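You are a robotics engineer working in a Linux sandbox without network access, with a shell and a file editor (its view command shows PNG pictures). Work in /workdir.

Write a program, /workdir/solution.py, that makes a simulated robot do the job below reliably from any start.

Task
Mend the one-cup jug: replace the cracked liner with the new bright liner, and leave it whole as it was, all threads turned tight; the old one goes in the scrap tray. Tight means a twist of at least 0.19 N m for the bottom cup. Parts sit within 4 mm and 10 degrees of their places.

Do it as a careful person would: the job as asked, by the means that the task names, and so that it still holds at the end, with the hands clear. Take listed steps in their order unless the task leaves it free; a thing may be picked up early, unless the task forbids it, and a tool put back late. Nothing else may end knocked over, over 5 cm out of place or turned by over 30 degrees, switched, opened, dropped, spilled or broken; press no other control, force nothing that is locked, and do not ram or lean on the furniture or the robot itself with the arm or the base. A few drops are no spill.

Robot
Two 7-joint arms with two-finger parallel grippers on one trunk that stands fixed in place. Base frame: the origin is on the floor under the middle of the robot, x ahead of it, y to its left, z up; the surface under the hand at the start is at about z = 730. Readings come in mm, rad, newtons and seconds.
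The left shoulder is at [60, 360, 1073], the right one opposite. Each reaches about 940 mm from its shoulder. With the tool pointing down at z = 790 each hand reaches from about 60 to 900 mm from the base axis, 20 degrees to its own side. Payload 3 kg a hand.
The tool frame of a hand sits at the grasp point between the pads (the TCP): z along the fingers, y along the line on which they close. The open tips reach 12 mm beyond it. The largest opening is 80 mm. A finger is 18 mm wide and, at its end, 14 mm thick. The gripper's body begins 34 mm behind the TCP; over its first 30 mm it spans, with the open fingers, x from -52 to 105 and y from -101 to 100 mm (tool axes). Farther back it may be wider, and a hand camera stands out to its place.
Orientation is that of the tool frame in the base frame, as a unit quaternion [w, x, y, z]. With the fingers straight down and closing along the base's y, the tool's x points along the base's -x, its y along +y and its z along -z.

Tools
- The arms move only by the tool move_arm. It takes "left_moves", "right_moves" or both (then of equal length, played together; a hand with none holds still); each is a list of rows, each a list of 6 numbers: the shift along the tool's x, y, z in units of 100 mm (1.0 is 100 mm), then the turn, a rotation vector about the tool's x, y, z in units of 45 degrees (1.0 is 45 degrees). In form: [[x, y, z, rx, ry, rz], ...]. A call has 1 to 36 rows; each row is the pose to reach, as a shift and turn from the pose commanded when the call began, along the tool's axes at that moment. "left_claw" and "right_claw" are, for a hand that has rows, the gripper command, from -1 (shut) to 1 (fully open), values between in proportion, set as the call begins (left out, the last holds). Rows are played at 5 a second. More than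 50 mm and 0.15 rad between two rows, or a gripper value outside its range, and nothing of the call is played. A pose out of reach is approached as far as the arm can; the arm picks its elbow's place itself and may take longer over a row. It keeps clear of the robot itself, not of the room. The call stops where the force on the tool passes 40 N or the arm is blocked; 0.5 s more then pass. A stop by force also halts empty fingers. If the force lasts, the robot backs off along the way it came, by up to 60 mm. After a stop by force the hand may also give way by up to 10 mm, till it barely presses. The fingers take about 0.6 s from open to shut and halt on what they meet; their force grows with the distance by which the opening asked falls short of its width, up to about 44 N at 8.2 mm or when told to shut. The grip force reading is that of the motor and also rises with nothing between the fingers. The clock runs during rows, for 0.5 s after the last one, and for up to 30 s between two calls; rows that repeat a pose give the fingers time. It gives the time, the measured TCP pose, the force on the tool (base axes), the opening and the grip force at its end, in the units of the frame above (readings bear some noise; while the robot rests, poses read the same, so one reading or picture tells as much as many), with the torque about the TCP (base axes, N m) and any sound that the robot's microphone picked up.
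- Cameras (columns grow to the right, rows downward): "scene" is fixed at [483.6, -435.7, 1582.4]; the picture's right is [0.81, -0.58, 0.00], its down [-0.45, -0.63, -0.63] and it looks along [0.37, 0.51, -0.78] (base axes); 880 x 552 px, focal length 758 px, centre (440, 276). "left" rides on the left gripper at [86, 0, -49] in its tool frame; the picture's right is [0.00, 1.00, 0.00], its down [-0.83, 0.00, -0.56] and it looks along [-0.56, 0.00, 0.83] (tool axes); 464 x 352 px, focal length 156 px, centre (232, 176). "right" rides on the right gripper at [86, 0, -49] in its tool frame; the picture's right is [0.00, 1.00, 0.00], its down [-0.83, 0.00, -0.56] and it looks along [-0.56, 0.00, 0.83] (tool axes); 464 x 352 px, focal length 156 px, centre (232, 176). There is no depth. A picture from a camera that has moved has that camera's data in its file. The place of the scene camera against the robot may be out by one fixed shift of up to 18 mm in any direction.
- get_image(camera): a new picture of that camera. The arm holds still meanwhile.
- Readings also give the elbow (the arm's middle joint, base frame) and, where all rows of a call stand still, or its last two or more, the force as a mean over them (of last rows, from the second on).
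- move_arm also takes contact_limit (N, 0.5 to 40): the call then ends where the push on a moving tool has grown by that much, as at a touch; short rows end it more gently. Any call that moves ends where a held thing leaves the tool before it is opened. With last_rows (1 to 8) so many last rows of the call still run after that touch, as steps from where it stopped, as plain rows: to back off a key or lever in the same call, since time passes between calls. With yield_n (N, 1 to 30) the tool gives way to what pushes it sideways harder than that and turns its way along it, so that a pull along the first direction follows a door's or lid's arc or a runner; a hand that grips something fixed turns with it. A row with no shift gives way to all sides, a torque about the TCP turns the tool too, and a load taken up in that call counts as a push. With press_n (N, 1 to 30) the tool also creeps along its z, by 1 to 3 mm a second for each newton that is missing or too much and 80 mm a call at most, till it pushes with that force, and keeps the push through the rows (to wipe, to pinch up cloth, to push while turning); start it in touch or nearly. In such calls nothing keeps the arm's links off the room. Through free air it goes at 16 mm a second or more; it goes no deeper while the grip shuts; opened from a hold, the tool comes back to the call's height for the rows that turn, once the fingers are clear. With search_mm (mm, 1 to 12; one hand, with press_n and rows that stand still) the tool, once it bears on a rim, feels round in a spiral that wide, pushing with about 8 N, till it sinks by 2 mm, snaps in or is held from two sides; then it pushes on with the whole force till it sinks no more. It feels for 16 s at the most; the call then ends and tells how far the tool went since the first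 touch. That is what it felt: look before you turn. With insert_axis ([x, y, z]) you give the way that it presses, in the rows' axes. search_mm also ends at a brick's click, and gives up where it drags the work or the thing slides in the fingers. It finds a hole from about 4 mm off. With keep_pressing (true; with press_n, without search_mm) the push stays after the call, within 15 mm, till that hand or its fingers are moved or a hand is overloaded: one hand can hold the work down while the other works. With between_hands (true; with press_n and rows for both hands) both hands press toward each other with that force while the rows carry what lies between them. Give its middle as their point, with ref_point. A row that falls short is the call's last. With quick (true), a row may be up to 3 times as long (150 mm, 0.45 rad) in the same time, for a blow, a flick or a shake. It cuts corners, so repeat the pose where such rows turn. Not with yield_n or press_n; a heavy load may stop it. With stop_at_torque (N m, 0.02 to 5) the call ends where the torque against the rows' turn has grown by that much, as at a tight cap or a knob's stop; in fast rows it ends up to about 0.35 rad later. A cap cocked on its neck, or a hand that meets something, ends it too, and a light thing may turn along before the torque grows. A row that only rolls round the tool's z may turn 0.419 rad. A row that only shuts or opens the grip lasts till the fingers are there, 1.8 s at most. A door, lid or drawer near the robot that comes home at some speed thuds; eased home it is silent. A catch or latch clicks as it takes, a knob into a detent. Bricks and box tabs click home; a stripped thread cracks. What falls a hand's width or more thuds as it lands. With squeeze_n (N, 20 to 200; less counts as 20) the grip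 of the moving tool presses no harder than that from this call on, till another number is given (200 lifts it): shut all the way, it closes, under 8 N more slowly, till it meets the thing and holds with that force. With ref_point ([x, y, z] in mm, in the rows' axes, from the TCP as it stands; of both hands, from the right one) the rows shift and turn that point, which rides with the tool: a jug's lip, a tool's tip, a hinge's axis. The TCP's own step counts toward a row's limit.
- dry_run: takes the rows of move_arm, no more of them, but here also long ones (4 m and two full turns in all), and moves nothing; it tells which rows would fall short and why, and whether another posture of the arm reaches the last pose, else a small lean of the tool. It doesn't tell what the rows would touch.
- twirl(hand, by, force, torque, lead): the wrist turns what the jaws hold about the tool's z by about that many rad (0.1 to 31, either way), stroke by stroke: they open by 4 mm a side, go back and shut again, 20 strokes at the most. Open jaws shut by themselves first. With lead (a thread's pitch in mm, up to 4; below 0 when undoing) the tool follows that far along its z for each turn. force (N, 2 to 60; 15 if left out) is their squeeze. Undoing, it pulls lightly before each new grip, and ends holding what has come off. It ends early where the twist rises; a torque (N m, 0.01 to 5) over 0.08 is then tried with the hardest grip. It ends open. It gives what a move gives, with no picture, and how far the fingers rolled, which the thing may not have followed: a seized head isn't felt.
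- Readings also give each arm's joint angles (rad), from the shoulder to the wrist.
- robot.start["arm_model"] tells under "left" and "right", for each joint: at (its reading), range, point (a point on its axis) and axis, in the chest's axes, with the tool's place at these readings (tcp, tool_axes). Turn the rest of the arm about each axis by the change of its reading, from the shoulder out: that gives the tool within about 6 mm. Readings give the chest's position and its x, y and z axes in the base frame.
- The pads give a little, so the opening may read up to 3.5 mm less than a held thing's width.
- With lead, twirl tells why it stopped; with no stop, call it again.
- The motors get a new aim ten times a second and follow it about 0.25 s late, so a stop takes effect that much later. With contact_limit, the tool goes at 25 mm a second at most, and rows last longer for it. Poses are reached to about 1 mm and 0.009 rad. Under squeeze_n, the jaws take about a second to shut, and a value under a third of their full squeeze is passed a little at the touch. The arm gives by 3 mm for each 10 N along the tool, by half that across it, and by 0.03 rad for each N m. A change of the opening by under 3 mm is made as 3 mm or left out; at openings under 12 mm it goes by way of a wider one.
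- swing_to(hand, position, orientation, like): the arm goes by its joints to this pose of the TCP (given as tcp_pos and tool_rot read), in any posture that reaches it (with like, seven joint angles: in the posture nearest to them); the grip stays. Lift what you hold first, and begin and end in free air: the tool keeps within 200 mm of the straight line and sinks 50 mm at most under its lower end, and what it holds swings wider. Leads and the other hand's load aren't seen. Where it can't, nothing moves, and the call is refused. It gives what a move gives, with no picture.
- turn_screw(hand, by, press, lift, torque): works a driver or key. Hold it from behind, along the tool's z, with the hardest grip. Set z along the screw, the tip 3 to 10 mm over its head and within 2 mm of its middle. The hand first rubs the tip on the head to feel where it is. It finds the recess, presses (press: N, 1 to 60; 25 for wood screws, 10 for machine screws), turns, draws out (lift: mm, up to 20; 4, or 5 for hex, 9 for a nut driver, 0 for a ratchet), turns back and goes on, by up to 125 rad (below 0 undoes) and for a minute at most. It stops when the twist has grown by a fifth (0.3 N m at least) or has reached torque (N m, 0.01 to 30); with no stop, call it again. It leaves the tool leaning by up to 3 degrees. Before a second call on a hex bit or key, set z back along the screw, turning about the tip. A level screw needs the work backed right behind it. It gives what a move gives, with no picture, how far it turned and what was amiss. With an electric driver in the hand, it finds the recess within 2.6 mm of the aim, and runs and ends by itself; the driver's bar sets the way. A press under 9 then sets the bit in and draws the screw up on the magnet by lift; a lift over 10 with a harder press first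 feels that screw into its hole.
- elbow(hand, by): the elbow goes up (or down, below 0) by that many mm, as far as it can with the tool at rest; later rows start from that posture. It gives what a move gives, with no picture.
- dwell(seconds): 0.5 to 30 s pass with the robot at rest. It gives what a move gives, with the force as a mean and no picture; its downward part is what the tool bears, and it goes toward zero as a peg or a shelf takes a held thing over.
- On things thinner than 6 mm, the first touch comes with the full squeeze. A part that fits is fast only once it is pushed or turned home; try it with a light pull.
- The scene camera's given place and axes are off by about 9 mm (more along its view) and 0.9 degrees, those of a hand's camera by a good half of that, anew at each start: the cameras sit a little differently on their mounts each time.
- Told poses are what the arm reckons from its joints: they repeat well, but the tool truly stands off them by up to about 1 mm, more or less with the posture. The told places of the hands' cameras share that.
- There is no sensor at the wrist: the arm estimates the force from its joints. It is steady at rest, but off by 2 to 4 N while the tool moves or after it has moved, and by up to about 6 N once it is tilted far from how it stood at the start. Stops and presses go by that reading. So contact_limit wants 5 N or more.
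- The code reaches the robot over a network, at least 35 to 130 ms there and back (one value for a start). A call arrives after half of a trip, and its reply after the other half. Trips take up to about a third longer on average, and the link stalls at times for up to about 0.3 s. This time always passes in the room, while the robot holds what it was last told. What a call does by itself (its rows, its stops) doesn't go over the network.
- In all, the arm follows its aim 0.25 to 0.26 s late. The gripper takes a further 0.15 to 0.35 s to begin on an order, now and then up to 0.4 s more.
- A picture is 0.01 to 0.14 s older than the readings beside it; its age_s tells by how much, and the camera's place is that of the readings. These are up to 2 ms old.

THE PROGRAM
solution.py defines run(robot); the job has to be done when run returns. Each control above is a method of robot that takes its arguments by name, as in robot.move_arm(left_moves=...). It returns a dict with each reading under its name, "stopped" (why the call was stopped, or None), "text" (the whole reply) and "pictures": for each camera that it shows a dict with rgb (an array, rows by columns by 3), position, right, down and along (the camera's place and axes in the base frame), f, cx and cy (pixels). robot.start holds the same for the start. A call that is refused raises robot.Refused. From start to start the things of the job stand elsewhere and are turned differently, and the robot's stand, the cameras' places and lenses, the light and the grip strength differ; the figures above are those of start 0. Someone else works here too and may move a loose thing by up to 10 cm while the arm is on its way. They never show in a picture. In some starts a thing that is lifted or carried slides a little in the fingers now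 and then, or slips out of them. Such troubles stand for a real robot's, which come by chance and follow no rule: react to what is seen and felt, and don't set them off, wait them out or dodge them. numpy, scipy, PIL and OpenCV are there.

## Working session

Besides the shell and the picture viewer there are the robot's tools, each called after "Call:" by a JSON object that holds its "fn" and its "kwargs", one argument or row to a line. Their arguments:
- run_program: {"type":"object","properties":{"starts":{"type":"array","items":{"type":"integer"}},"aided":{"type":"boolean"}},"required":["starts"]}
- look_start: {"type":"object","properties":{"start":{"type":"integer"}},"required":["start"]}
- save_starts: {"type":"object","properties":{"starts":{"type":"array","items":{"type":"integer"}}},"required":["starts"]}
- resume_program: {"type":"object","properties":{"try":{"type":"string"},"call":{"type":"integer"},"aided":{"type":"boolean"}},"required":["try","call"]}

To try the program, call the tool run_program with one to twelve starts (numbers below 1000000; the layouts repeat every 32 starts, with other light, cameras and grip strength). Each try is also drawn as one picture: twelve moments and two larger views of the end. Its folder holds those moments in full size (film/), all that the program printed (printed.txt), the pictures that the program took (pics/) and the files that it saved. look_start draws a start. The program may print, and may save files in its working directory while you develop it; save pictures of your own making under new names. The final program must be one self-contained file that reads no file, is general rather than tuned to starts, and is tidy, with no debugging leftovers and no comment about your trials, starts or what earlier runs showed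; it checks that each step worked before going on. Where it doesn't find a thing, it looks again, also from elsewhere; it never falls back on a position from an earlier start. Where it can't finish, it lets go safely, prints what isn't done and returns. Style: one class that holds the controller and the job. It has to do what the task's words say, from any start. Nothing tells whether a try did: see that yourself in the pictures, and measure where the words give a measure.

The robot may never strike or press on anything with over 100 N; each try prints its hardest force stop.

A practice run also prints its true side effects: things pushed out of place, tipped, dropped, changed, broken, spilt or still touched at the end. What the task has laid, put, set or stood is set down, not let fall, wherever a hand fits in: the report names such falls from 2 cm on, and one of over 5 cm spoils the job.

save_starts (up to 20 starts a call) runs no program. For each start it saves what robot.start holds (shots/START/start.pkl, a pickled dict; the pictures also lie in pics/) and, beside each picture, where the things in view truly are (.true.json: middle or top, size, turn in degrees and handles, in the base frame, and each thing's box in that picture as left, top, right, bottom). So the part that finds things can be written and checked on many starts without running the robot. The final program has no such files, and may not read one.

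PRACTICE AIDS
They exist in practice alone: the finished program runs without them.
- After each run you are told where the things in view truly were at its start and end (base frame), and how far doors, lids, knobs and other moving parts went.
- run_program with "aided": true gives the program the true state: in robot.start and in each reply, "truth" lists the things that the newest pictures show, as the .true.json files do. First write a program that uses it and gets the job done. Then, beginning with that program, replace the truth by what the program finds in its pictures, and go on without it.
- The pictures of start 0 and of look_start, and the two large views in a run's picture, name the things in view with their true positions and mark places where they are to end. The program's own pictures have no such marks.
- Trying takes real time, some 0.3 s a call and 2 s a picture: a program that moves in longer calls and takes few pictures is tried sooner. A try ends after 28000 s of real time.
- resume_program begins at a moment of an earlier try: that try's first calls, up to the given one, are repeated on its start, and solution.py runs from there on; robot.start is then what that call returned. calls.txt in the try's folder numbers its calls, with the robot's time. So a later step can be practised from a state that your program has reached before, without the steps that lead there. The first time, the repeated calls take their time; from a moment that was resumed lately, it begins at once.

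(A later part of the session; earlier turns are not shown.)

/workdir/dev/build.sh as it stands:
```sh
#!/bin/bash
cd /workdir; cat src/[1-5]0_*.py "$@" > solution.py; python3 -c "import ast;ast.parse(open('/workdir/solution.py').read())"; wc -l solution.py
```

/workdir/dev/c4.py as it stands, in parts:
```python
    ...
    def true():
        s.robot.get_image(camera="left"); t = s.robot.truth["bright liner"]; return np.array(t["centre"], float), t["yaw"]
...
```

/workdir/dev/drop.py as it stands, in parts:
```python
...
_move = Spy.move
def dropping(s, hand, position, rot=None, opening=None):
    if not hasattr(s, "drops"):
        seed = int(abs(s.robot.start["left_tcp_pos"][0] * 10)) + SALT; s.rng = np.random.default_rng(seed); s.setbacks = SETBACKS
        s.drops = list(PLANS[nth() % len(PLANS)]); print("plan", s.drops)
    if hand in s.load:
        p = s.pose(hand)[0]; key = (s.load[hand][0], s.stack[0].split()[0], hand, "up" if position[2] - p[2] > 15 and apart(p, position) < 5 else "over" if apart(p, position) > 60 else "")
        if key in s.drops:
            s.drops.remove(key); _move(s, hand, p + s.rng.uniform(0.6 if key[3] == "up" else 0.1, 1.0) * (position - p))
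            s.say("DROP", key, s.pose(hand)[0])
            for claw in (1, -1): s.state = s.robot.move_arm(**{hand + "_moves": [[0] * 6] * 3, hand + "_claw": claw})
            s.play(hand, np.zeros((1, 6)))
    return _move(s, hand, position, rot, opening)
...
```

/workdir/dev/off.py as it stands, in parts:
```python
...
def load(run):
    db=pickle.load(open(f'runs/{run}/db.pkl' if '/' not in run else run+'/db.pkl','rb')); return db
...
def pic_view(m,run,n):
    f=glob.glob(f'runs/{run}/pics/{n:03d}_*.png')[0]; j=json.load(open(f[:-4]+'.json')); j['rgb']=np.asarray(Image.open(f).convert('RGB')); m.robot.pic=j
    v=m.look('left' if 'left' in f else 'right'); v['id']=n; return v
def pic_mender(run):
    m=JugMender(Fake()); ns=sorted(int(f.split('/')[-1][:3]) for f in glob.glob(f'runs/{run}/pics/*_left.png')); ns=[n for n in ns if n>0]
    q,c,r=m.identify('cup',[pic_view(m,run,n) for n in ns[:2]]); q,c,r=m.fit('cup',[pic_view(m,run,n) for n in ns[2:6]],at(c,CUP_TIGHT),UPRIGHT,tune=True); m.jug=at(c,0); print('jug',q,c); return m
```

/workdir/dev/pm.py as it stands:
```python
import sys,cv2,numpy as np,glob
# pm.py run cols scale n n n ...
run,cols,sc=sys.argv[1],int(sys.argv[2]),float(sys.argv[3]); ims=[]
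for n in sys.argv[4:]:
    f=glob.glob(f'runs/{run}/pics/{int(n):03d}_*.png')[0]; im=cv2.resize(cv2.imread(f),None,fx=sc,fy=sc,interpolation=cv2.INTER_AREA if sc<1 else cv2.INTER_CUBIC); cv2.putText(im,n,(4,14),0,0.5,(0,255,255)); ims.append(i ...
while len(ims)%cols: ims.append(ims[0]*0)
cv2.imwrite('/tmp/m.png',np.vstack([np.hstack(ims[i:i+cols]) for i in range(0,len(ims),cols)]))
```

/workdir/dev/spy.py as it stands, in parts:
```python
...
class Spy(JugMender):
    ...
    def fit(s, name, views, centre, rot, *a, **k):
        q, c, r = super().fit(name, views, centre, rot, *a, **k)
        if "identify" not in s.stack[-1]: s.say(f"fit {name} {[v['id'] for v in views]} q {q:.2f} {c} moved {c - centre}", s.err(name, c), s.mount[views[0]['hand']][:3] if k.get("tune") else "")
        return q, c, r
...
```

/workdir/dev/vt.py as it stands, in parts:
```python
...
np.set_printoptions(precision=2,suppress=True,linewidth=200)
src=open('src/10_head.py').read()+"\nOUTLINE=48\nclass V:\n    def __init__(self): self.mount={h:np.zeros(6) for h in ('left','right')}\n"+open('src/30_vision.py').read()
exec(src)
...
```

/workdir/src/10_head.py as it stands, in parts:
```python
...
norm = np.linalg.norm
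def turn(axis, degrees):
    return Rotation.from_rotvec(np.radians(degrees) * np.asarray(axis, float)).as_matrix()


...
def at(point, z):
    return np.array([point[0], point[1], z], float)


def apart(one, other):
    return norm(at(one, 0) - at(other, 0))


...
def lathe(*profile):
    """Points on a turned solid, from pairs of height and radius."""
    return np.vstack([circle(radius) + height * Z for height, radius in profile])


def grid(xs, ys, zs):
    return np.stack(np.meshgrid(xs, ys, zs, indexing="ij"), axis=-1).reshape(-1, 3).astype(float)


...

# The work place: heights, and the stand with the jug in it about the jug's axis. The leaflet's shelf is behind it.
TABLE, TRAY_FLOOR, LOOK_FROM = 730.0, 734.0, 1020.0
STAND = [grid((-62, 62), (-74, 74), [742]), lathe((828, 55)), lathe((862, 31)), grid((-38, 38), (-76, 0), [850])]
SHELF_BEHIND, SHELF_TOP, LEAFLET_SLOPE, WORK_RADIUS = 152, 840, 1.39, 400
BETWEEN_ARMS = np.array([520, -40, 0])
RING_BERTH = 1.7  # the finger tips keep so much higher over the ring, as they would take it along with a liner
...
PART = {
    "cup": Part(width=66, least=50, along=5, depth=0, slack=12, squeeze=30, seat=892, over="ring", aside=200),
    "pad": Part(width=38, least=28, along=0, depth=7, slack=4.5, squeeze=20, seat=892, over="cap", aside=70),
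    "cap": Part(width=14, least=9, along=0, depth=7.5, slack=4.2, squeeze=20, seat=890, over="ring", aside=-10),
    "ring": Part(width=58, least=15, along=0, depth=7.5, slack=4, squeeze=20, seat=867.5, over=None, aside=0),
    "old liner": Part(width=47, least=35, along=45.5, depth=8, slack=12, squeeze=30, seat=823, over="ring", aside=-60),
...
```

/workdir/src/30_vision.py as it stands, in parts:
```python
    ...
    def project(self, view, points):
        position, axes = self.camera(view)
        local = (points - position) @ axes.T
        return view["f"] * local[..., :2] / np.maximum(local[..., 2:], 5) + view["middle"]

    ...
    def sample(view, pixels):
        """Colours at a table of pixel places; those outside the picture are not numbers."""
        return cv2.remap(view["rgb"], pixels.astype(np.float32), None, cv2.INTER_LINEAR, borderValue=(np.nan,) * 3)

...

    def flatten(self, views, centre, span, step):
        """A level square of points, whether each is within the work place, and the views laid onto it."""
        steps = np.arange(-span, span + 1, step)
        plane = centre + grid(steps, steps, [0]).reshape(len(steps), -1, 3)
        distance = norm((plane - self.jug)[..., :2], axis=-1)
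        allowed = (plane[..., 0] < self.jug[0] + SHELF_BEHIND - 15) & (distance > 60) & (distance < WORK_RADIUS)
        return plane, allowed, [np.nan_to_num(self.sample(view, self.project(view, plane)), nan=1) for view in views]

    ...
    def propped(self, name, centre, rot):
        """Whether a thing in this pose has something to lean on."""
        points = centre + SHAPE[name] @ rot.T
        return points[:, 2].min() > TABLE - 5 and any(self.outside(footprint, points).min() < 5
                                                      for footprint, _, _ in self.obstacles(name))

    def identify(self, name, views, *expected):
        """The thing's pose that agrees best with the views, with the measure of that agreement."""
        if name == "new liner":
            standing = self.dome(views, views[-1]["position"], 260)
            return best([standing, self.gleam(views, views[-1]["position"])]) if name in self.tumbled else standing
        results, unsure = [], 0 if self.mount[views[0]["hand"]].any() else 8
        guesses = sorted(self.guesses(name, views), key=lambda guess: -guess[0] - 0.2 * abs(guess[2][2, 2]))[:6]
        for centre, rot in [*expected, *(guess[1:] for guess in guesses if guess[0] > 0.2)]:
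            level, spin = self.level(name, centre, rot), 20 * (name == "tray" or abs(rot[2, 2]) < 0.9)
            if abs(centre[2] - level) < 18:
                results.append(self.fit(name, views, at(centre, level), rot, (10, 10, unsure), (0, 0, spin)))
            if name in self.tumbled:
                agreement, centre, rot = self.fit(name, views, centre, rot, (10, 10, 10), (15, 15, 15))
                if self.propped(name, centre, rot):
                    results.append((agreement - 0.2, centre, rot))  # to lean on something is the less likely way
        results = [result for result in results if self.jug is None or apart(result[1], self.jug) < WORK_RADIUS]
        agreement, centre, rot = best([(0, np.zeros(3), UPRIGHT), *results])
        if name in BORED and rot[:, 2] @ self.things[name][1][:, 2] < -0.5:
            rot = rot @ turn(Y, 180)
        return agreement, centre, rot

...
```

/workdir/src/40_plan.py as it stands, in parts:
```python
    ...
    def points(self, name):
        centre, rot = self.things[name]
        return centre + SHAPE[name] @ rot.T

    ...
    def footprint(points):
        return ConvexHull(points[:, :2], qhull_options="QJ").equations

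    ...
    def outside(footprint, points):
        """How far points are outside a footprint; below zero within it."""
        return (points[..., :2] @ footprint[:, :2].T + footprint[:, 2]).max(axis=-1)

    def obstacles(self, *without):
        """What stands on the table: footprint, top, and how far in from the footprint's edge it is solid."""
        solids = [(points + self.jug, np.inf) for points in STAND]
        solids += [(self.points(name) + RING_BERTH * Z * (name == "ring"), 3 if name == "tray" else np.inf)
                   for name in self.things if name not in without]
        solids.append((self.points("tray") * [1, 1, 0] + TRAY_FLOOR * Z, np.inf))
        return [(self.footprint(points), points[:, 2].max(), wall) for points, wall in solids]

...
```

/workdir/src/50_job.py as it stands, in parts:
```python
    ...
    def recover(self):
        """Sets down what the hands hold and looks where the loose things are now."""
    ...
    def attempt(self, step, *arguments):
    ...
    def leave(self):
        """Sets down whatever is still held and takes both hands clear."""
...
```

View /workdir/runs/063_start328/film.png

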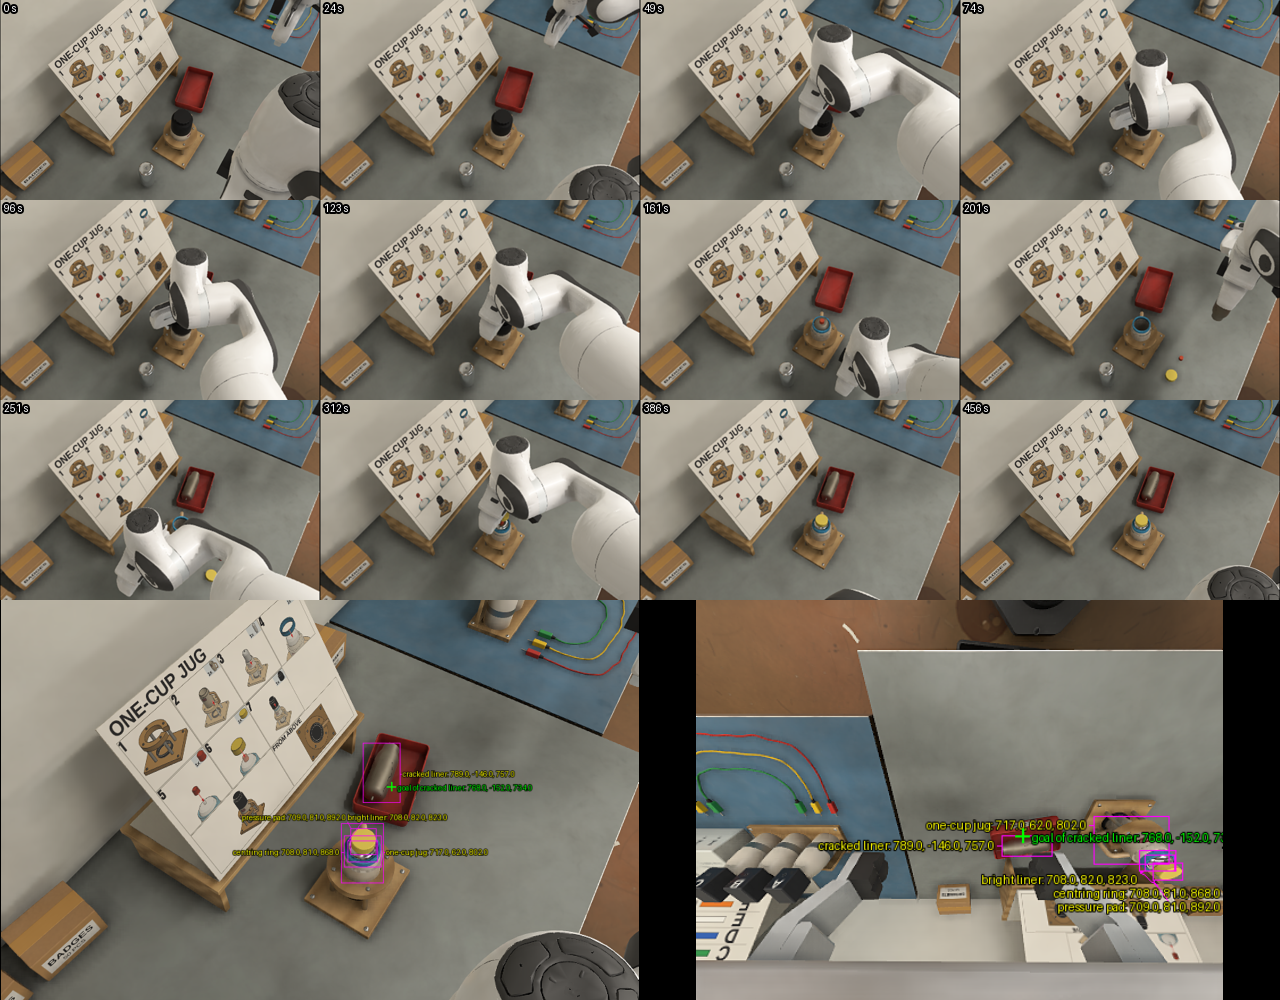

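```bash
cd /workdir && ls runs/063_start328/pics/*.png | sed 's/.*\///' | tr '\n' ' '; echo; cat dev/off.py; cat dev/spy.py
```

```text
000_left.png 000_right.png 000_scene.png 003_left.png 006_left.png 008_left.png 011_left.png 013_left.png 016_left.png 020_right.png 022_right.png 024_right.png 027_right.png 029_right.png 032_right.png 034_right.png 037_right.png 076_left.png 079_left.png 081_left.png 083_left.png 086_left.png 088_left.png 091_left.png 097_left.png 102_left.png 112_left.png 120_left.png 130_left.png 138_left.png 147_left.png 166_right.png 174_right.png 176_right.png 180_left.png 182_left.png 184_left.png 188_left.png 196_left.png 206_left.png 208_left.png 212_left.png 220_left.png 228_left.png 232_left.png 240_left.png 247_left.png 251_left.png 259_left.png 261_left.png 263_left.png 265_left.png 267_left.png 269_left.png 272_left.png 274_left.png 276_left.png 278_left.png 280_left.png 282_left.png 284_left.png 286_left.png 289_left.png 291_left.png 293_left.png 295_left.png 297_left.png 299_left.png 301_left.png 303_left.png 306_left.png 308_left.png 310_left.png 312_left.png 314_left.png 316_left.png 318_left.png 320_left.png 322_left.png 324_left.png 327_left.png 329_left.png 331_left.png 333_left.png 335_left.png 337_left.png 340_right.png 342_right.png 346_right.png 348_right.png 351_right.png 353_right.png 355_right.png 357_right.png 360_right.png 362_right.png 364_right.png 367_right.png 
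import pickle,glob,sys,time
exec("".join(open(f).read() for f in sorted(glob.glob('src/[1-5]0_*.py'))))
np.set_printoptions(precision=2,suppress=True,linewidth=200)
TN = {"cup": "bottom cup", "pad": "pressure pad", "cap": "tip cap", "ring": "centring ring", "old liner": "cracked liner", "new liner": "bright liner", "tray": "scrap tray"}
class Fake:
    start={}
    def get_image(s,camera): return {'pictures':{camera:s.pic}}
def load(run):
    db=pickle.load(open(f'runs/{run}/db.pkl' if '/' not in run else run+'/db.pkl','rb')); return db
def at_view(db,k,m=None):
    d=db[k]; m=m or JugMender(Fake()); m.robot.pic=d['pic']; v=m.look(d['hand']); v['id']=k
    if 'mount' in d: m.mount[d['hand']]=d['mount'].copy(); m.things=dict(d['things']); m.jug=d['jug']; m.load=dict(d['load'])
    return m,v
def T(d,name): return np.array(d['truth'][TN[name]]['centre'],float)
def crop(m,view,c,half=40,sc=4,name=None,pose=None,mask=False,text=''):
    u=m.project(view,c); x0,y0=(u-half).astype(int).clip(0,[464-2*half,352-2*half])
    rgb=view['rgb'][y0:y0+2*half,x0:x0+2*half]
    im=cv2.resize((rgb*100).clip(0,255).astype(np.uint8),None,fx=sc,fy=sc,interpolation=cv2.INTER_CUBIC)
    if mask is not False:
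        k=m.coloured(name,view['rgb']) if mask is True else mask
        k=cv2.resize(k[y0:y0+2*half,x0:x0+2*half].astype(np.uint8),None,fx=sc,fy=sc,interpolation=cv2.INTER_NEAREST)
        cv2.drawContours(im,cv2.findContours(k,cv2.RETR_LIST,cv2.CHAIN_APPROX_NONE)[0],-1,(255,0,255),1)
    if pose is not None:
        P=m.project(view,pose[0]+SHAPE[name]@pose[1].T); H=P[ConvexHull(P,qhull_options='QJ').vertices]
        cv2.polylines(im,[(((H-[x0,y0]+.5)*sc-.5)*16).astype(np.int32)],True,(0,255,0),1,cv2.LINE_AA,4)
    cv2.putText(im,text,(2,12),0,0.4,(255,255,0)); return im
def save(ims,cols,f='/tmp/m.png'):
    ims=list(ims)
    while len(ims)%cols: ims.append(ims[0]*0)
    cv2.imwrite(f,np.vstack([np.hstack(ims[i:i+cols]) for i in range(0,len(ims),cols)])[...,::-1])
import json
from PIL import Image
def pic_view(m,run,n):
    f=glob.glob(f'runs/{run}/pics/{n:03d}_*.png')[0]; j=json.load(open(f[:-4]+'.json')); j['rgb']=np.asarray(Image.open(f).convert('RGB')); m.robot.pic=j
    v=m.look('left' if 'left' in f else 'right'); v['id']=n; return v
def pic_mender(run):
    m=JugMender(Fake()); ns=sorted(int(f.split('/')[-1][:3]) for f in glob.glob(f'runs/{run}/pics/*_left.png')); ns=[n for n in ns if n>0]
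    q,c,r=m.identify('cup',[pic_view(m,run,n) for n in ns[:2]]); q,c,r=m.fit('cup',[pic_view(m,run,n) for n in ns[2:6]],at(c,CUP_TIGHT),UPRIGHT,tune=True); m.jug=at(c,0); print('jug',q,c); return m


# ======== development wrapper ========
import pickle, traceback
np.set_printoptions(precision=1, suppress=True, linewidth=200)
TN = {"cup": "bottom cup", "pad": "pressure pad", "cap": "tip cap", "ring": "centring ring", "old liner": "cracked liner", "new liner": "bright liner", "tray": "scrap tray"}
class Proxy:
    def __init__(s, robot):
        s.r = robot; s.start = robot.start; s.Refused = robot.Refused; s.truth = {}; s.seen = set(); s.n = 0; s.note(robot.start)
    def note(s, r):
        for t in r.get("truth") or []: s.truth[t["name"]] = t
        return r
    def move_arm(s, **k): s.n += 1; return s.r.move_arm(**k)
    def swing_to(s, **k): s.n += 1; print('swing', k['hand']); return s.r.swing_to(**k)
    def dry_run(s, **k): s.n += 1; return s.r.dry_run(**k)
    def get_image(s, **k):
        s.n += 1; r = s.note(s.r.get_image(**k)); s.seen = {t["name"] for t in r.get("truth") or []}; s.last = r; return r
class Spy(JugMender):
    def __init__(s, robot):
        super().__init__(Proxy(robot)); s.db = []; s.f = open("log.txt", "w"); s.stack = []; s.setbacks = 7
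    def say(s, *a):
        print(f"{s.state['t']:6.1f} #{s.robot.n:3d} {s.state['left_joint angles'][0]:4.1f} {s.state['right_joint angles'][0]:4.1f}", "  " * len(s.stack), *a, file=s.f, flush=True)
    def err(s, name, centre, rot=None):
        t = s.robot.truth.get(TN[name])
        return "" if not t else f"err {np.array(centre) - t['centre']} truetilt {t['tilt']}" + ("" if TN[name] in s.robot.seen else " (stale)")
    def look(s, hand):
        v = super().look(hand); v["id"] = len(s.db)
        s.db.append(dict(tag="/".join(s.stack), hand=hand, pic=s.robot.last["pictures"][hand], truth={k: dict(t) for k, t in s.robot.truth.items()}, seen=s.robot.seen, pose=s.pose(hand),
                         mount=s.mount[hand].copy(), things=dict(s.things), load=dict(s.load), jug=s.jug))
        return v
    def fit(s, name, views, centre, rot, *a, **k):
        q, c, r = super().fit(name, views, centre, rot, *a, **k)
        if "identify" not in s.stack[-1]: s.say(f"fit {name} {[v['id'] for v in views]} q {q:.2f} {c} moved {c - centre}", s.err(name, c), s.mount[views[0]['hand']][:3] if k.get("tune") else "")
        return q, c, r
    def play(s, hand, rows, **o):
        try: return super().play(hand, rows, **o)
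        finally:
            if s.state["stopped"] or "heard" in s.state: s.say("stop", hand, s.state[hand + "_tcp_pos"], (s.state["stopped"] or "")[:90], s.state.get("heard"), s.state[hand + "_ft_force"])
def traced(name):
    f = getattr(JugMender, name)
    def g(s, *a, **k):
        tag = " ".join([name] + [x for x in a if isinstance(x, str)])
        quiet = name in QUIET
        if not quiet: s.say(">", tag)
        s.stack.append(tag)
        try: r = f(s, *a, **k)
        except Exception as e:
            s.stack.pop(); s.say("!", tag, repr(e)); raise
        s.stack.pop()
        if name == "identify": s.say(tag, [v["id"] for v in a[1]], f"q {r[0]:.2f}", r[1], "axis", r[2][:, 2], s.err(a[0], r[1]))
        elif name.startswith("plan"): s.say(tag, r and (r[0], s.angles(a[0], r[1])))
        elif name == "grip": s.say(tag, s.state[a[0] + "_tcp_pos"], "w", s.state[a[0] + "_width"])
        elif name == "feel": s.say(tag, s.state[a[0] + "_tcp_pos"], "above %.1f" % r)
        elif name == "stroke": s.say(tag, a[0], r, s.state["left_tcp_pos"], "q7", s.state["left_joint angles"][6])
        elif quiet: s.say(tag, r)
        return r
    setattr(Spy, name, g)
QUIET = "identify plan_grip plan_parking plan_scrapping plan_seating grip feel stroke confirm cup_height seated".split()
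for n in QUIET + "make_room locate calibrate gauge pick park set_down hand_over seat find_jug find_tray find_liner unscrew take_off scrap refit assemble tighten recover leave".split(): traced(n)
def run(robot):
    s = Spy(robot)
    try: s.mend()
    except Exception: print(traceback.format_exc()[-700:]); traceback.print_exc(file=s.f)
    finally:
        t = s.robot.truth
        if "one-cup jug" in t and "bottom cup" in t: print("rel yaw", t["bottom cup"]["yaw"] - t["one-cup jug"]["yaw"])
        s.f.close(); pickle.dump(s.db, open("db.pkl", "wb"))
```

```bash
cd /workdir && python3 dev/pm.py 063_start328 3 1 251 261 265 269 274 278 282 286 291
```

```text
(no output)
```

View /tmp/m.png

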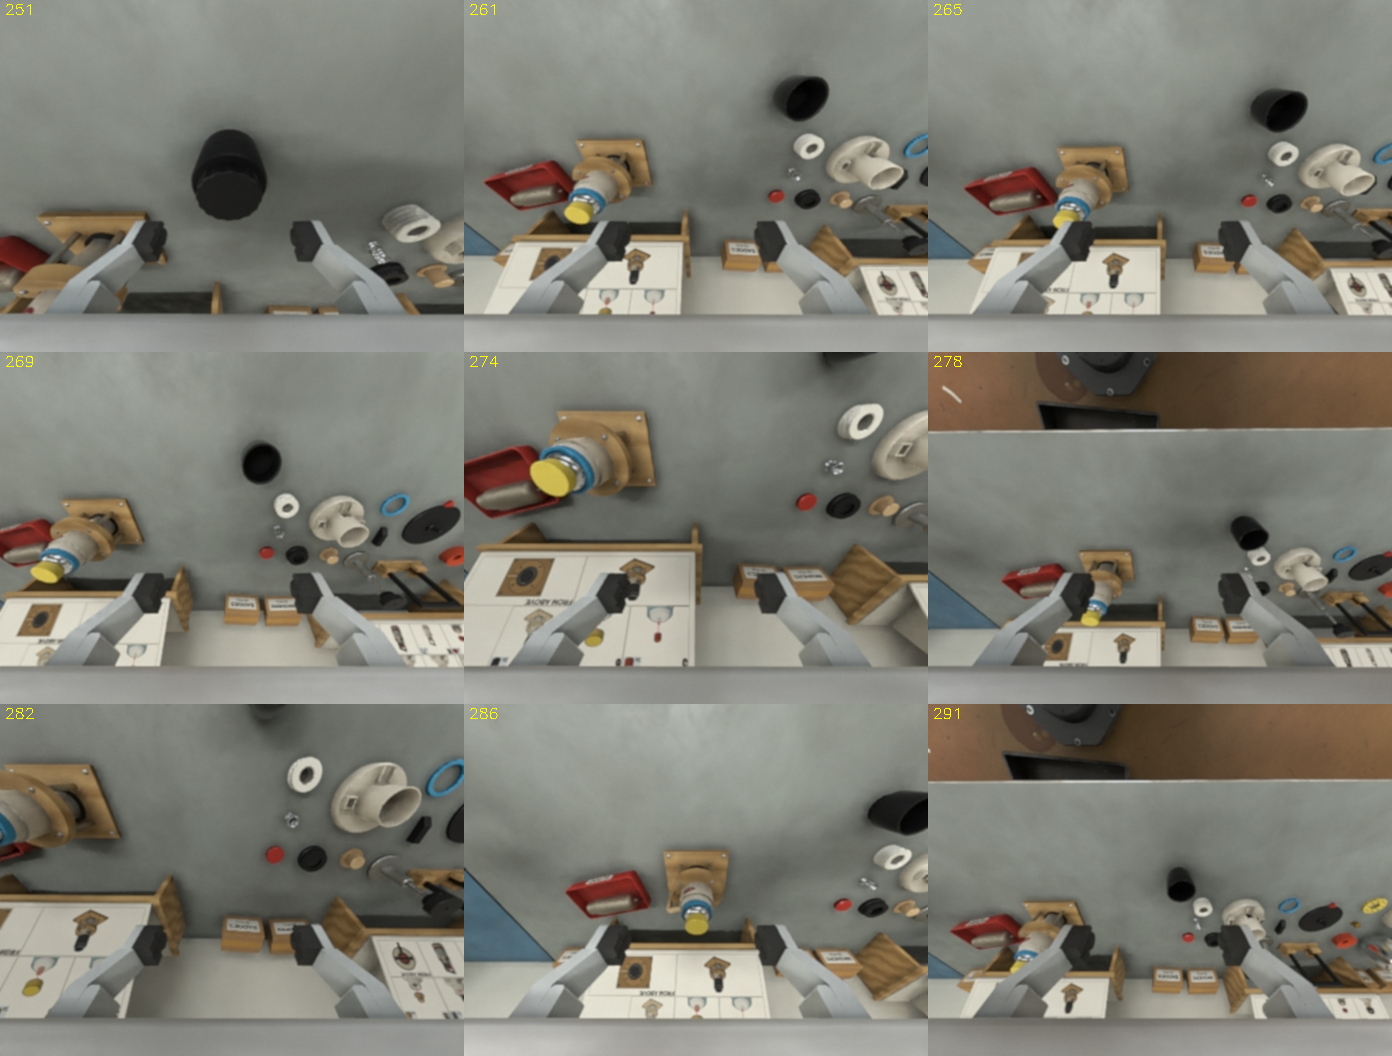

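```bash
cd /workdir && cat > dev/e22.py <<'E'
exec(open('dev/off.py').read())
run='063_start328'; m=pic_mender(run)
m.things={'tray':(np.array([768,-152,747.]),turn(Z,-76)),'cup':(np.array([558,281,800.]),UPRIGHT)}; m.tumbled={'cup':[]}
for R in (400,600):
    WORK_RADIUS=R
    for a,b in ((259,261),(263,265),(267,269),(276,278),(289,291)):
        q,c,r=m.identify('cup',[pic_view(m,run,a),pic_view(m,run,b)]); print(R,a,b,'%.2f'%q,c,r[:,2],'%.1f'%apart(c,m.jug))
E
python3 dev/e22.py
python3 - <<'E'
import glob,json,collections,numpy as np
rel=collections.defaultdict(list)
for d in glob.glob('/workdir/shots/*'):
    T={}
    for f in glob.glob(d+'/**/*.true.json',recursive=True):
        j=json.load(open(f)); j=j if isinstance(j,list) else j.get('things',j)
        for t in j: T[t['name']]=t
    if 'bottom cup' not in T: continue
    c=np.array(T['bottom cup']['centre'],float)*[1,1,0]
    for n,t in T.items():
        if 'centre' in t: rel[n].append((*(np.array(t['centre'])-c),*t.get('size',[0,0,0])))
for n,v in rel.items():
    v=np.array(v); print(f'{n:22s}',len(v),v[:,:3].min(0).round(),v[:,:3].max(0).round(),v[:,3:].mean(0).round())
E
```

```text
jug 0.8918236737580191 [707.72  80.61 884.5 ]
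400 259 261 0.00 [0. 0. 0.] [0. 0. 1.] 712.3
400 263 265 0.00 [0. 0. 0.] [0. 0. 1.] 712.3
400 267 269 0.37 [559.88 449.85 763.  ] [ 0.01 -1.    0.  ] 397.7
400 276 278 0.00 [0. 0. 0.] [0. 0. 1.] 712.3
400 289 291 0.58 [565.82 454.57 763.  ] [0.87 0.49 0.  ] 400.0
600 259 261 0.60 [556.59 460.8  764.2 ] [0. 0. 1.] 409.1
600 263 265 0.72 [557.13 460.98 764.2 ] [0. 0. 1.] 409.1
600 267 269 0.59 [553.73 451.23 764.2 ] [ 0.  0. -1.] 401.3
600 276 278 0.83 [556.24 452.89 764.2 ] [ 0.  0. -1.] 401.9
600 289 291 0.82 [556.12 452.07 764.2 ] [ 0.  0. -1.] 401.2
one-cup jug            32 [  0. -21. 802.] [  0. -20. 802.] [107.  66. 120.]
bright liner           32 [-176.  -88.  799.] [104. 281. 799.] [ 47.  47. 138.]
bottom cup             32 [  0.   0. 885.] [  0.   0. 885.] [66. 66. 68.]
scrap tray             26 [-146. -282.  747.] [  85. -134.  747.] [190. 110.  35.]
pump bellows           8 [-50. 445. 744.] [-50. 445. 744.] [49. 49. 28.]
pump spring            6 [ 25. 440. 743.] [ 25. 440. 743.] [22. 22. 27.]
leaflet                5 [251. -54. 973.] [267. -37. 973.] [420. 193. 265.]
press cap              2 [105. 420. 737.] [105. 420. 737.] [42. 42. 14.]
```

```bash
cd /workdir && cat > dev/e23.py <<'E'
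exec(open('dev/off.py').read())
run='063_start328'; m=pic_mender(run)
ns=sorted(int(f.split('/')[-1][:3]) for f in glob.glob(f'runs/{run}/pics/*.png')); ns=[n for n in ns if n>=259]
xs=np.arange(400,-620,-1.5); ys=np.arange(1000,-1000,-1.5)
P=m.jug+grid(xs,ys,[TABLE]).reshape(len(xs),-1,3)
out=np.zeros(P.shape,np.float32); bestd=np.full(P.shape[:2],1e9)
for n in ns:
    v=pic_view(m,run,n); px=m.project(v,P); im=m.sample(v,px); d=norm((P-v['position'])[...,:2],axis=-1)
    ok=np.isfinite(im[...,0])&(px[...,1]<215)&(d<bestd)&(((P-v['position'])@v['axes'][2])>50)
    out[ok]=im[ok]; bestd[ok]=d[ok]
im=(out*110).clip(0,255).astype(np.uint8).copy()
for x in range(400,-620,-100): r=int((400-x)/1.5); cv2.line(im,(0,r),(2000,r),(255,255,0),1) if x in(0,) else cv2.line(im,(0,r),(2000,r),(140,140,60),1); cv2.putText(im,str(x),(2,r-2),0,0.4,(255,255,0))
for y in range(1000,-1000,-100): c=int((1000-y)/1.5); cv2.line(im,(c,0),(c,2000),(140,140,60),1); cv2.putText(im,str(y),(c+2,12),0,0.4,(255,255,0))
cv2.imwrite('/tmp/m.png',im[...,::-1])
E
python3 dev/e23.py
```

```text
jug 0.8918236737580191 [707.72  80.61 884.5 ]
```

View /tmp/m.png

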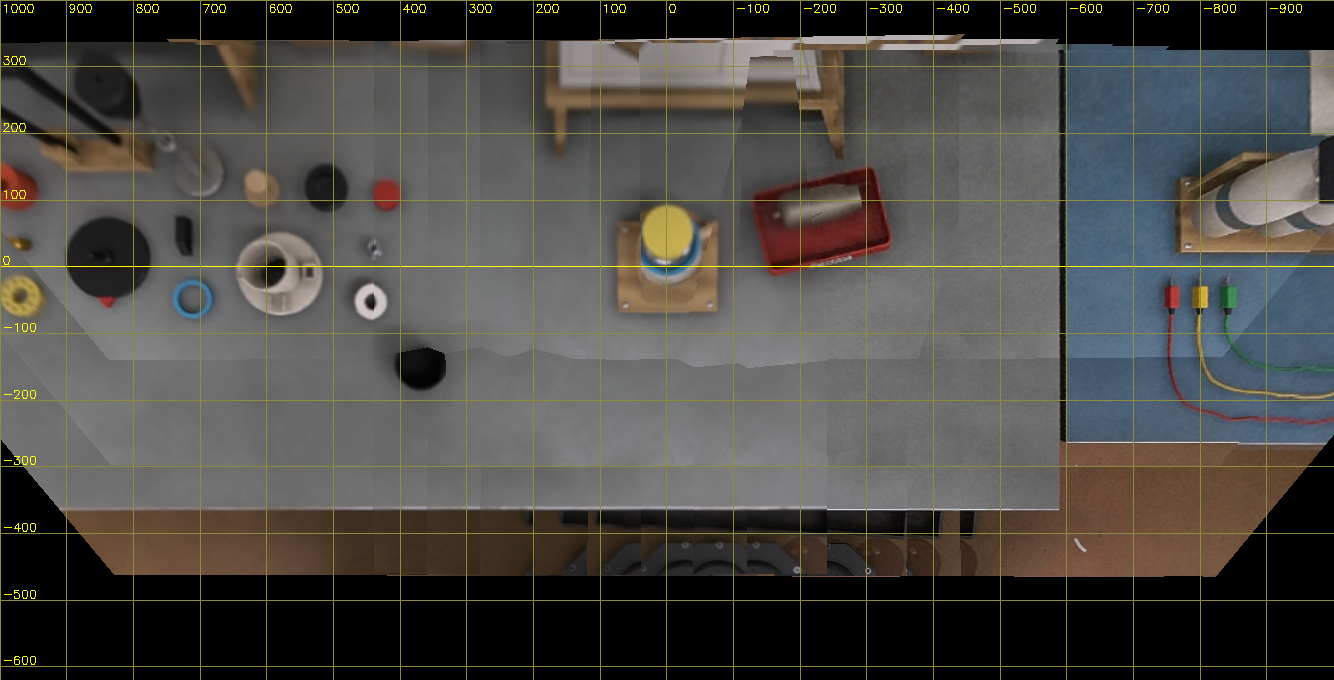

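```bash
cd /workdir && cp -r src /tmp/src_061 && grep -n "WORK_RADIUS" -r src dev/spy.py dev/off.py && python3 - <<'E'
import re
def sub(f,a,b):
    s=open(f).read(); assert s.count(a)==1,(f,a,s.count(a)); open(f,'w').write(s.replace(a,b))
sub('src/10_head.py','''# The work place: heights, and the stand with the jug in it about the jug's axis. The leaflet's shelf is behind it.
TABLE, TRAY_FLOOR, LOOK_FROM = 730.0, 734.0, 1020.0
STAND = [grid((-62, 62), (-74, 74), [742]), lathe((828, 55)), lathe((862, 31)), grid((-38, 38), (-76, 0), [850])]
SHELF_BEHIND, SHELF_TOP, LEAFLET_SLOPE, WORK_RADIUS = 152, 840, 1.39, 400
''','''# The work place, about the jug's axis: the bench, the stand with the jug in it, the leaflet's shelf behind it, and
# the corner with the low and the tall parts of another job, some of which look like the jug's.
TABLE, TRAY_FLOOR, LOOK_FROM = 730.0, 734.0, 1020.0
BENCH = grid((-355, 230), (-575, 750), [TABLE])
STAND = [grid((-62, 62), (-74, 74), [742]), lathe((828, 55)), lathe((862, 31)), grid((-38, 38), (-76, 0), [850])]
SHELF_BEHIND, SHELF_TOP, LEAFLET_SLOPE = 152, 840, 1.39
CORNER = [grid((-80, 300), (400, 999), [760]), grid((-80, 300), (515, 999), [840])]
''')
sub('src/30_vision.py','''    def flatten(self, views, centre, span, step):''','''    def in_work_place(self, points):
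        """Whether points are over the bench, but not in the other job's corner."""
        bench, corner = (self.outside(self.footprint(area + self.jug), points) for area in (BENCH, CORNER[0]))
        return (bench < 0) & (corner > 0)

    def flatten(self, views, centre, span, step):''')
sub('src/30_vision.py','''        distance = norm((plane - self.jug)[..., :2], axis=-1)
        allowed = (plane[..., 0] < self.jug[0] + SHELF_BEHIND - 15) & (distance > 60) & (distance < WORK_RADIUS)
''','''        offset = (plane - self.jug)[..., :2]
        allowed = self.in_work_place(plane) & (offset[..., 0] < SHELF_BEHIND - 15) & (norm(offset, axis=-1) > 60)
''')
sub('src/30_vision.py','apart(result[1], self.jug) < WORK_RADIUS]','self.in_work_place(result[1])]')
sub('src/40_plan.py','for points in STAND]','for points in STAND + CORNER]')
E
dev/build.sh; ls dev/t1*.py; head -30 dev/t15.py; head -30 dev/t14.py
```

```text
src/30_vision.py:159:        allowed = (plane[..., 0] < self.jug[0] + SHELF_BEHIND - 15) & (distance > 60) & (distance < WORK_RADIUS)
src/30_vision.py:215:        results = [result for result in results if self.jug is None or apart(result[1], self.jug) < WORK_RADIUS]
src/10_head.py:89:SHELF_BEHIND, SHELF_TOP, LEAFLET_SLOPE, WORK_RADIUS = 152, 840, 1.39, 400
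1072 solution.py
dev/t1.py
dev/t10.py
dev/t11.py
dev/t12.py
dev/t13.py
dev/t14.py
dev/t15.py
exec(open('dev/off.py').read())
db=load('058_start214'); ims=[]
for k in (46,48,58):
    m,v=at_view(db,k); d=db[k]
    if 'left' in m.load:
        p,r=d['pose']; c=p+r@m.load['left'][1]; print(k,p,'model',c,'true',T(d,'pad'),d['truth'][TN['pad']]['tilt'],'cap',T(d,'cap')); ims.append(crop(m,v,c,60,3,'pad',(c,UPRIGHT),False,str(k)))
db=load('058_start223')
for k in (27,28):
    m,v=at_view(db,k); d=db[k]; ims.append(crop(m,v,T(d,'old liner'),60,3,'tray',m.things['tray'],False,str(k))); print(T(d,'old liner'),T(d,'tray'))
save(ims,4)
src=open('dev/t11.py').read(); exec(src[:src.index('if __name__')])
o=[];t0=time.time()
for i,(r,k,tag,m,v,c,h) in enumerate(S):
    if tag=='lying' and S[i+1][2]=='near':
        row=[]
        for V in ([S[i-3][4],S[i-2][4]],[S[i-1][4],v],[S[i-1][4],v,S[i+1][4]]):
            q,p,R=m.gleam(V,V[-1]['position']); row+=[q,apart(p,c),abs(wrap(heading(R[:,2])-h))]
        row+=[m.dome([S[i-1][4],v],v['position'],260)[0]]; o.append(row)
o=np.array(o); print(o.min(0),o.mean(0),o.max(0),(o[:,2::3]>20).sum(0),(o[:,1:9:3]>15).sum(0),time.time()-t0,sep='\n')
db=load('045_start5'); s=''
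for k in range(37,68,2):
    m,v=at_view(db,k); V=[at_view(db,k-1)[1],v]; q,p,R=m.gleam(V,v['position']); s+=f" | {q:.2f} {apart(p,T(db[k],'new liner')):.0f} {heading(R[:,2]):.0f} d{m.dome(V,v['position'],260)[0]:.2f}"
print(s)
o=[];oc=[]
for r in sorted(glob.glob('runs/036_*')+glob.glob('runs/04[24]_*')):
    db=load(r)
    for k,d in enumerate(db):
        if d['tag'].endswith('locate new liner') and db[k-1]['tag']==d['tag'] and apart(d['pose'][0],db[k-1]['pose'][0])<85 and db[k+1]['tag']!=d['tag']:
            m,v=at_view(db,k); V=[at_view(db,k-1)[1],v]; q,p,R=m.dome(V,v['position'],260); o.append((q,apart(p,T(d,'new liner')),m.gleam(V,v['position'])[0] if k>25 else 0))
        if d['tag'].endswith('pick new liner/confirm left new liner'):
            m,v=at_view(db,k); q,p,R=m.dome([v],m.things['new liner'][0],14,855); oc.append((q,apart(p,T(d,'new liner'))))
o=np.array(o); oc=np.array(oc); print(len(o),o.min(0),o.max(0),np.sort(o[:,2])[-8:],len(oc),oc.min(0),oc.max(0))
```

```bash
cd /workdir && cat > dev/e24.py <<'E'
exec(open('dev/off.py').read())
from multiprocessing import Pool
def job(a):
    run,name=a; m=pic_mender(run)
    fs=sorted(glob.glob(f'runs/{run}/pics/*.png')); ns=[(int(f.split('/')[-1][:3]),f[-8:]) for f in fs]; ns=[n for n in ns if n[0]>=FIRST[run]]
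    m.things={'tray':(np.array(TRAY[run][:3]),turn(Z,TRAY[run][3])),name:(np.array([558,281,800.]),UPRIGHT)}; m.tumbled={name:[]}; m.mount['right']+=1e-6
    s=f'{run} {name}:'
    for (a,h),(b,g) in zip(ns[0::2],ns[1::2]):
        assert h==g
        q,c,r=m.identify(name,[pic_view(m,run,a),pic_view(m,run,b)])
        if q>0.3: s+=f' [{b} {q:.2f} {(c-m.jug).round().astype(int)}{"*" if apart(c,m.jug)>400 else ""}]'
    return s
FIRST={'063_start328':259,'060_start93':139}; TRAY={'063_start328':(768,-152,747.,-76),'060_start93':(735,-148,747.,-94)}
if __name__=='__main__':
    with Pool(6) as p:
        for s in p.map(job,[(r,n) for r in FIRST for n in PART]): print(s)
E
nproc; time python3 dev/e24.py | grep -v ^jug
```

```text
2
063_start328 cup: [261 0.60 [-151  380  764]*] [265 0.72 [-151  380  764]*] [269 0.59 [-154  371  764]*] [278 0.83 [-151  372  764]*] [286 0.68 [-154  374  764]*] [291 0.82 [-152  371  764]*] [295 0.74 [-154  370  764]*] [303 0.79 [-151  375  764]*] [308 0.59 [-154  370  764]*] [312 0.71 [-154  371  764]*] [320 0.76 [-144  368  764]] [324 0.72 [-154  370  764]*]
063_start328 pad: [261 0.84 [  4  -4 892]] [265 0.66 [  4  -3 892]] [269 0.71 [  3  -3 894]] [274 0.73 [  1  -4 892]] [286 0.83 [  5   0 892]] [295 0.49 [  6  -7 891]] [299 0.75 [  0   0 892]] [303 0.87 [  7   0 892]] [312 0.58 [  4  -4 893]] [324 0.53 [  5  -6 891]] [329 0.71 [  4   4 892]] [333 0.83 [  1   3 892]] [337 0.64 [ -1   2 896]] [342 0.45 [  0   5 888]] [353 0.48 [ -4  -1 890]] [367 0.58 [ -9  -8 893]]
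063_start328 cap: [291 0.42 [  2 393 810]] [342 0.41 [  45 -302  827]]
063_start328 ring: [274 0.38 [ -1   0 870]] [333 0.41 [ -2   1 872]] [342 0.31 [  0   4 855]] [353 0.41 [ -9   0 859]]
063_start328 old liner: [261 0.66 [  86 -227  758]] [265 0.71 [  83 -237  761]] [269 0.35 [ 59 -72 754]] [274 0.50 [  83 -238  758]] [286 0.72 [  86 -238  759]] [291 0.33 [  2  -8 799]] [299 0.78 [  82 -226  758]] [303 0.48 [ 89   1 754]] [329 0.76 [  91 -228  758]] [333 0.83 [  84 -226  758]] [337 0.76 [ 104 -243  758]] [342 0.77 [  88 -232  758]] [348 0.77 [  80 -223  758]] [353 0.53 [  72 -239  767]] [357 0.70 [  91 -231  758]] [362 0.76 [  73 -224  767]] [367 0.32 [  2 -21 819]]
063_start328 new liner: [265 0.32 [-103  368  799]] [278 0.35 [-345  163  754]] [291 0.34 [-346  184  754]] [303 0.36 [-346  156  754]] [320 0.36 [-345  248  754]*] [337 0.38 [-346   71  754]] [353 0.34 [-346 -244  754]*] [367 0.33 [-346 -505  754]*]
060_start93 cup: [146 0.74 [-150  198  764]] [150 0.36 [-152  197  764]] [155 0.48 [-150  193  764]] [159 0.94 [-149  199  764]] [163 0.92 [-150  197  764]] [168 0.94 [-148  202  764]] [172 0.57 [-152  197  764]] [183 0.95 [-147  199  764]] [188 0.94 [-150  197  764]] [198 0.95 [-149  197  764]] [203 0.95 [-146  202  764]] [207 0.60 [-151  197  764]] [218 0.94 [-149  197  764]] [229 0.89 [-151  197  764]] [239 0.93 [-150  196  764]]
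060_start93 pad: [146 0.81 [-152   47  738]] [150 0.78 [-152   46  738]] [155 0.84 [-151   50  738]] [159 0.87 [-149   47  738]] [163 0.83 [-154   49  749]] [168 0.86 [-148   51  738]] [172 0.87 [-152   46  738]] [183 0.86 [-155   47  749]] [188 0.80 [-151   45  738]] [193 0.69 [-148   70  738]] [198 0.70 [-157   50  749]] [203 0.84 [-146   49  738]] [218 0.80 [-150   45  738]] [223 0.79 [-138   75  738]] [229 0.82 [-152   46  738]] [239 0.89 [-151   45  738]]
060_start93 cap: [218 0.39 [-13 390 811]]
060_start93 ring: [142 0.66 [ -1   2 868]] [146 0.44 [ -3   2 873]] [155 0.45 [ -2   2 871]] [163 0.34 [-10   8 862]] [168 0.41 [ -7  -4 875]] [203 0.34 [  2  -7 860]] [239 0.31 [-89 679 759]*]
060_start93 old liner: [142 0.42 [ 20  -2 799]] [155 0.34 [ 43  15 754]] [159 0.45 [ 90 -57 754]] [163 0.33 [ 65 -37 754]] [168 0.42 [ 18 -12 809]] [193 0.33 [ 20   7 824]] [203 0.40 [ 15  -7 754]] [223 0.32 [-68 -25 799]] [245 0.30 [-22 -40 850]]
060_start93 new liner: [142 0.59 [ 87 146 799]] [146 0.56 [ 90 145 799]] [150 0.61 [ 88 141 799]] [172 0.55 [ 88 137 799]] [183 0.34 [-348  -31  754]] [198 0.36 [-348  -15  754]] [203 0.37 [-348  -45  754]] [218 0.35 [-348   79  754]] [223 0.35 [-351 -508  754]*] [239 0.36 [-348  238  754]*] [245 0.37 [-350 -516  754]*]
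real	1m9.858s
user	2m13.581s
sys	0m2.718s
```

```bash
cd /workdir && python3 - <<'E'
def sub(f,a,b):
    s=open(f).read(); assert s.count(a)==1,(f,a,s.count(a)); open(f,'w').write(s.replace(a,b))
sub('src/30_vision.py','''        return points[:, 2].min() > TABLE - 5 and any(self.outside(footprint, points).min() < 5
                                                      for footprint, _, _ in self.obstacles(name))
''','''        return any(self.outside(footprint, points).min() < 5 and TABLE - 5 < points[:, 2].min() < top + 20
                   for footprint, top, _ in self.obstacles(name))
''')
sub('src/10_head.py','BENCH = grid((-355, 230)','BENCH = grid((-340, 230)')
E
dev/build.sh; python3 dev/e24.py | grep -E "cap:|new liner:|ring:"; grep -n "" runs/063_start328/calls.txt | sed -n 215,232p; ls runs/063_start328/pics/*.json | sed 's/.*\///' | head -0; python3 - <<'E'
import json
j=json.load(open('/workdir/runs/063_start328/pics/251_left.json')); print({k:v for k,v in j.items()})
E
```

```text
1072 solution.py
063_start328 cap:
063_start328 ring: [274 0.38 [ -1   0 870]] [333 0.41 [ -2   1 872]] [342 0.31 [  0   4 855]] [353 0.41 [ -9   0 859]]
063_start328 new liner: [265 0.32 [-103  368  799]] [278 0.31 [-149  369  799]]
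060_start93 cap:
060_start93 ring: [142 0.66 [ -1   2 868]] [146 0.44 [ -3   2 873]] [155 0.45 [ -2   2 871]] [163 0.34 [-10   8 862]] [168 0.41 [ -7  -4 875]] [203 0.34 [  2  -7 860]] [239 0.31 [-89 679 759]*]
060_start93 new liner: [142 0.59 [ 87 146 799]] [146 0.56 [ 90 145 799]] [150 0.61 [ 88 141 799]] [172 0.55 [ 88 137 799]]
215:215 326.7 s move_arm
216:216 329.9 s move_arm
217:217 331.5 s move_arm
218:218 331.6 s dry_run
219:219 334.6 s move_arm
220:220 336.2 s move_arm
221:221 336.3 s get_image
222:222 337.7 s move_arm
223:223 337.8 s get_image
224:224 339.6 s move_arm
225:225 339.7 s get_image
226:226 341.1 s move_arm
227:227 341.2 s get_image
228:228 343.1 s move_arm
229:229 343.2 s get_image
230:230 344.6 s move_arm
231:231 344.7 s get_image
232:232 347.4 s move_arm
{'position': [472.4, 275.5, 884.1], 'right': [0.0054, 1.0, 0.0032], 'down': [0.827, -0.0062, 0.5621], 'along': [0.5621, -0.0004, -0.827], 'f': 156.5, 'cx': 232.0, 'cy': 176.0, 'age_s': 0.029}
```

```bash
cd /workdir && cat dev/res.py
```

```text
def restore(s, run, k):
    db = pickle.load(open(f"/workdir/runs/{run}/db.pkl", "rb")); d = db[k]
    for e in db[:k + 1]: s.mount[e["hand"]] = e["mount"].copy()
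    s.things = dict(d["things"]); s.load = dict(d["load"]); s.jug = d["jug"]
def tru(s, name, cam="left"):
    s.robot.get_image(camera=cam); t = s.robot.truth.get(TN[name])
    if TN[name] not in s.robot.seen: s.robot.get_image(camera="scene"); t = s.robot.truth.get(TN[name])
    return t and (t["centre"], t["tilt"], t["size"], TN[name] in s.robot.seen)
```

```bash
cd /workdir && python3 - <<'E'
exec(open('dev/off.py').read())
run='063_start328'; m=pic_mender(run)
q,c,r=m.identify('tray',[pic_view(m,run,n) for n in (24,27)]) if False else (0,np.array([774,-150,747.5]),turn(Z,-76))
q,c,r=m.fit('tray',[pic_view(m,run,n) for n in (29,32,34,37)],c,r,spin=(0,0,20),tune=True); print(q,c,m.mount)
open('dev/r328.py','w').write(f'''
def run(robot):
    s = Spy(robot); s.jug = np.array({m.jug.tolist()}); s.mount = dict(left=np.array({m.mount["left"].tolist()}), right=np.array({m.mount["right"].tolist()}))
    s.things = dict(tray=(np.array([768, -152, 747.5]), turn(Z, -76)), cup=(np.array([558, 281, 830.]), UPRIGHT))
    for n in ("ring", "new liner", "cap", "pad"): s.things[n] = at(s.jug, PART[n].seat), UPRIGHT
    s.tumbled = dict(cup=[]); s.fitted = 5
    try:
        s.recover(); s.attempt(s.assemble); s.attempt(s.tighten); print("mended")
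    except Exception: print(traceback.format_exc()[-700:])
    s.leave(); s.f.close(); pickle.dump(s.db, open("db.pkl", "wb"))
''')
E
dev/build.sh dev/spy.py dev/r328.py
```

```text
jug 0.8918236737580191 [707.72  80.61 884.5 ]
0.8524257689447851 [ 774.23 -148.53  747.5 ] {'left': array([ 2.59,  4.93, -5.12,  0.01,  0.  , -0.  ]), 'right': array([-0.62,  6.4 , -3.82,  0.  , -0.  , -0.  ])}
1149 solution.py
```

Call:
{"fn": "resume_program", "kwargs": {
  "try": "063_start328",
  "call": 219,
  "aided": true
}}

```text
start 328: the program ran to its end; ended at 535 s after 119 calls; force stops 0; side effects: none; picture: runs/064_start328/film.png
truly, at the start (base frame, mm): one-cup jug middle [708.0, 60.0, 802.0], turned -90.0 degrees; bright liner middle [722.0, 255.0, 799.0], turned -106.0 degrees; bottom cup middle [708.0, 80.0, 885.0], turned -90.0 degrees; scrap top [774.0, -150.0, 734.0], turned -76.0 degrees
truly, at the end (base frame, mm): one-cup jug middle [708.0, 58.0, 802.0], turned -90.0 degrees; bottom cup middle [708.0, 79.0, 885.0], turned 88.0 degrees; cracked liner middle [789.0, -146.0, 757.0], turned 12.0 degrees; scrap top [768.0, -152.0, 734.0], turned -76.0 degrees
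mended
```

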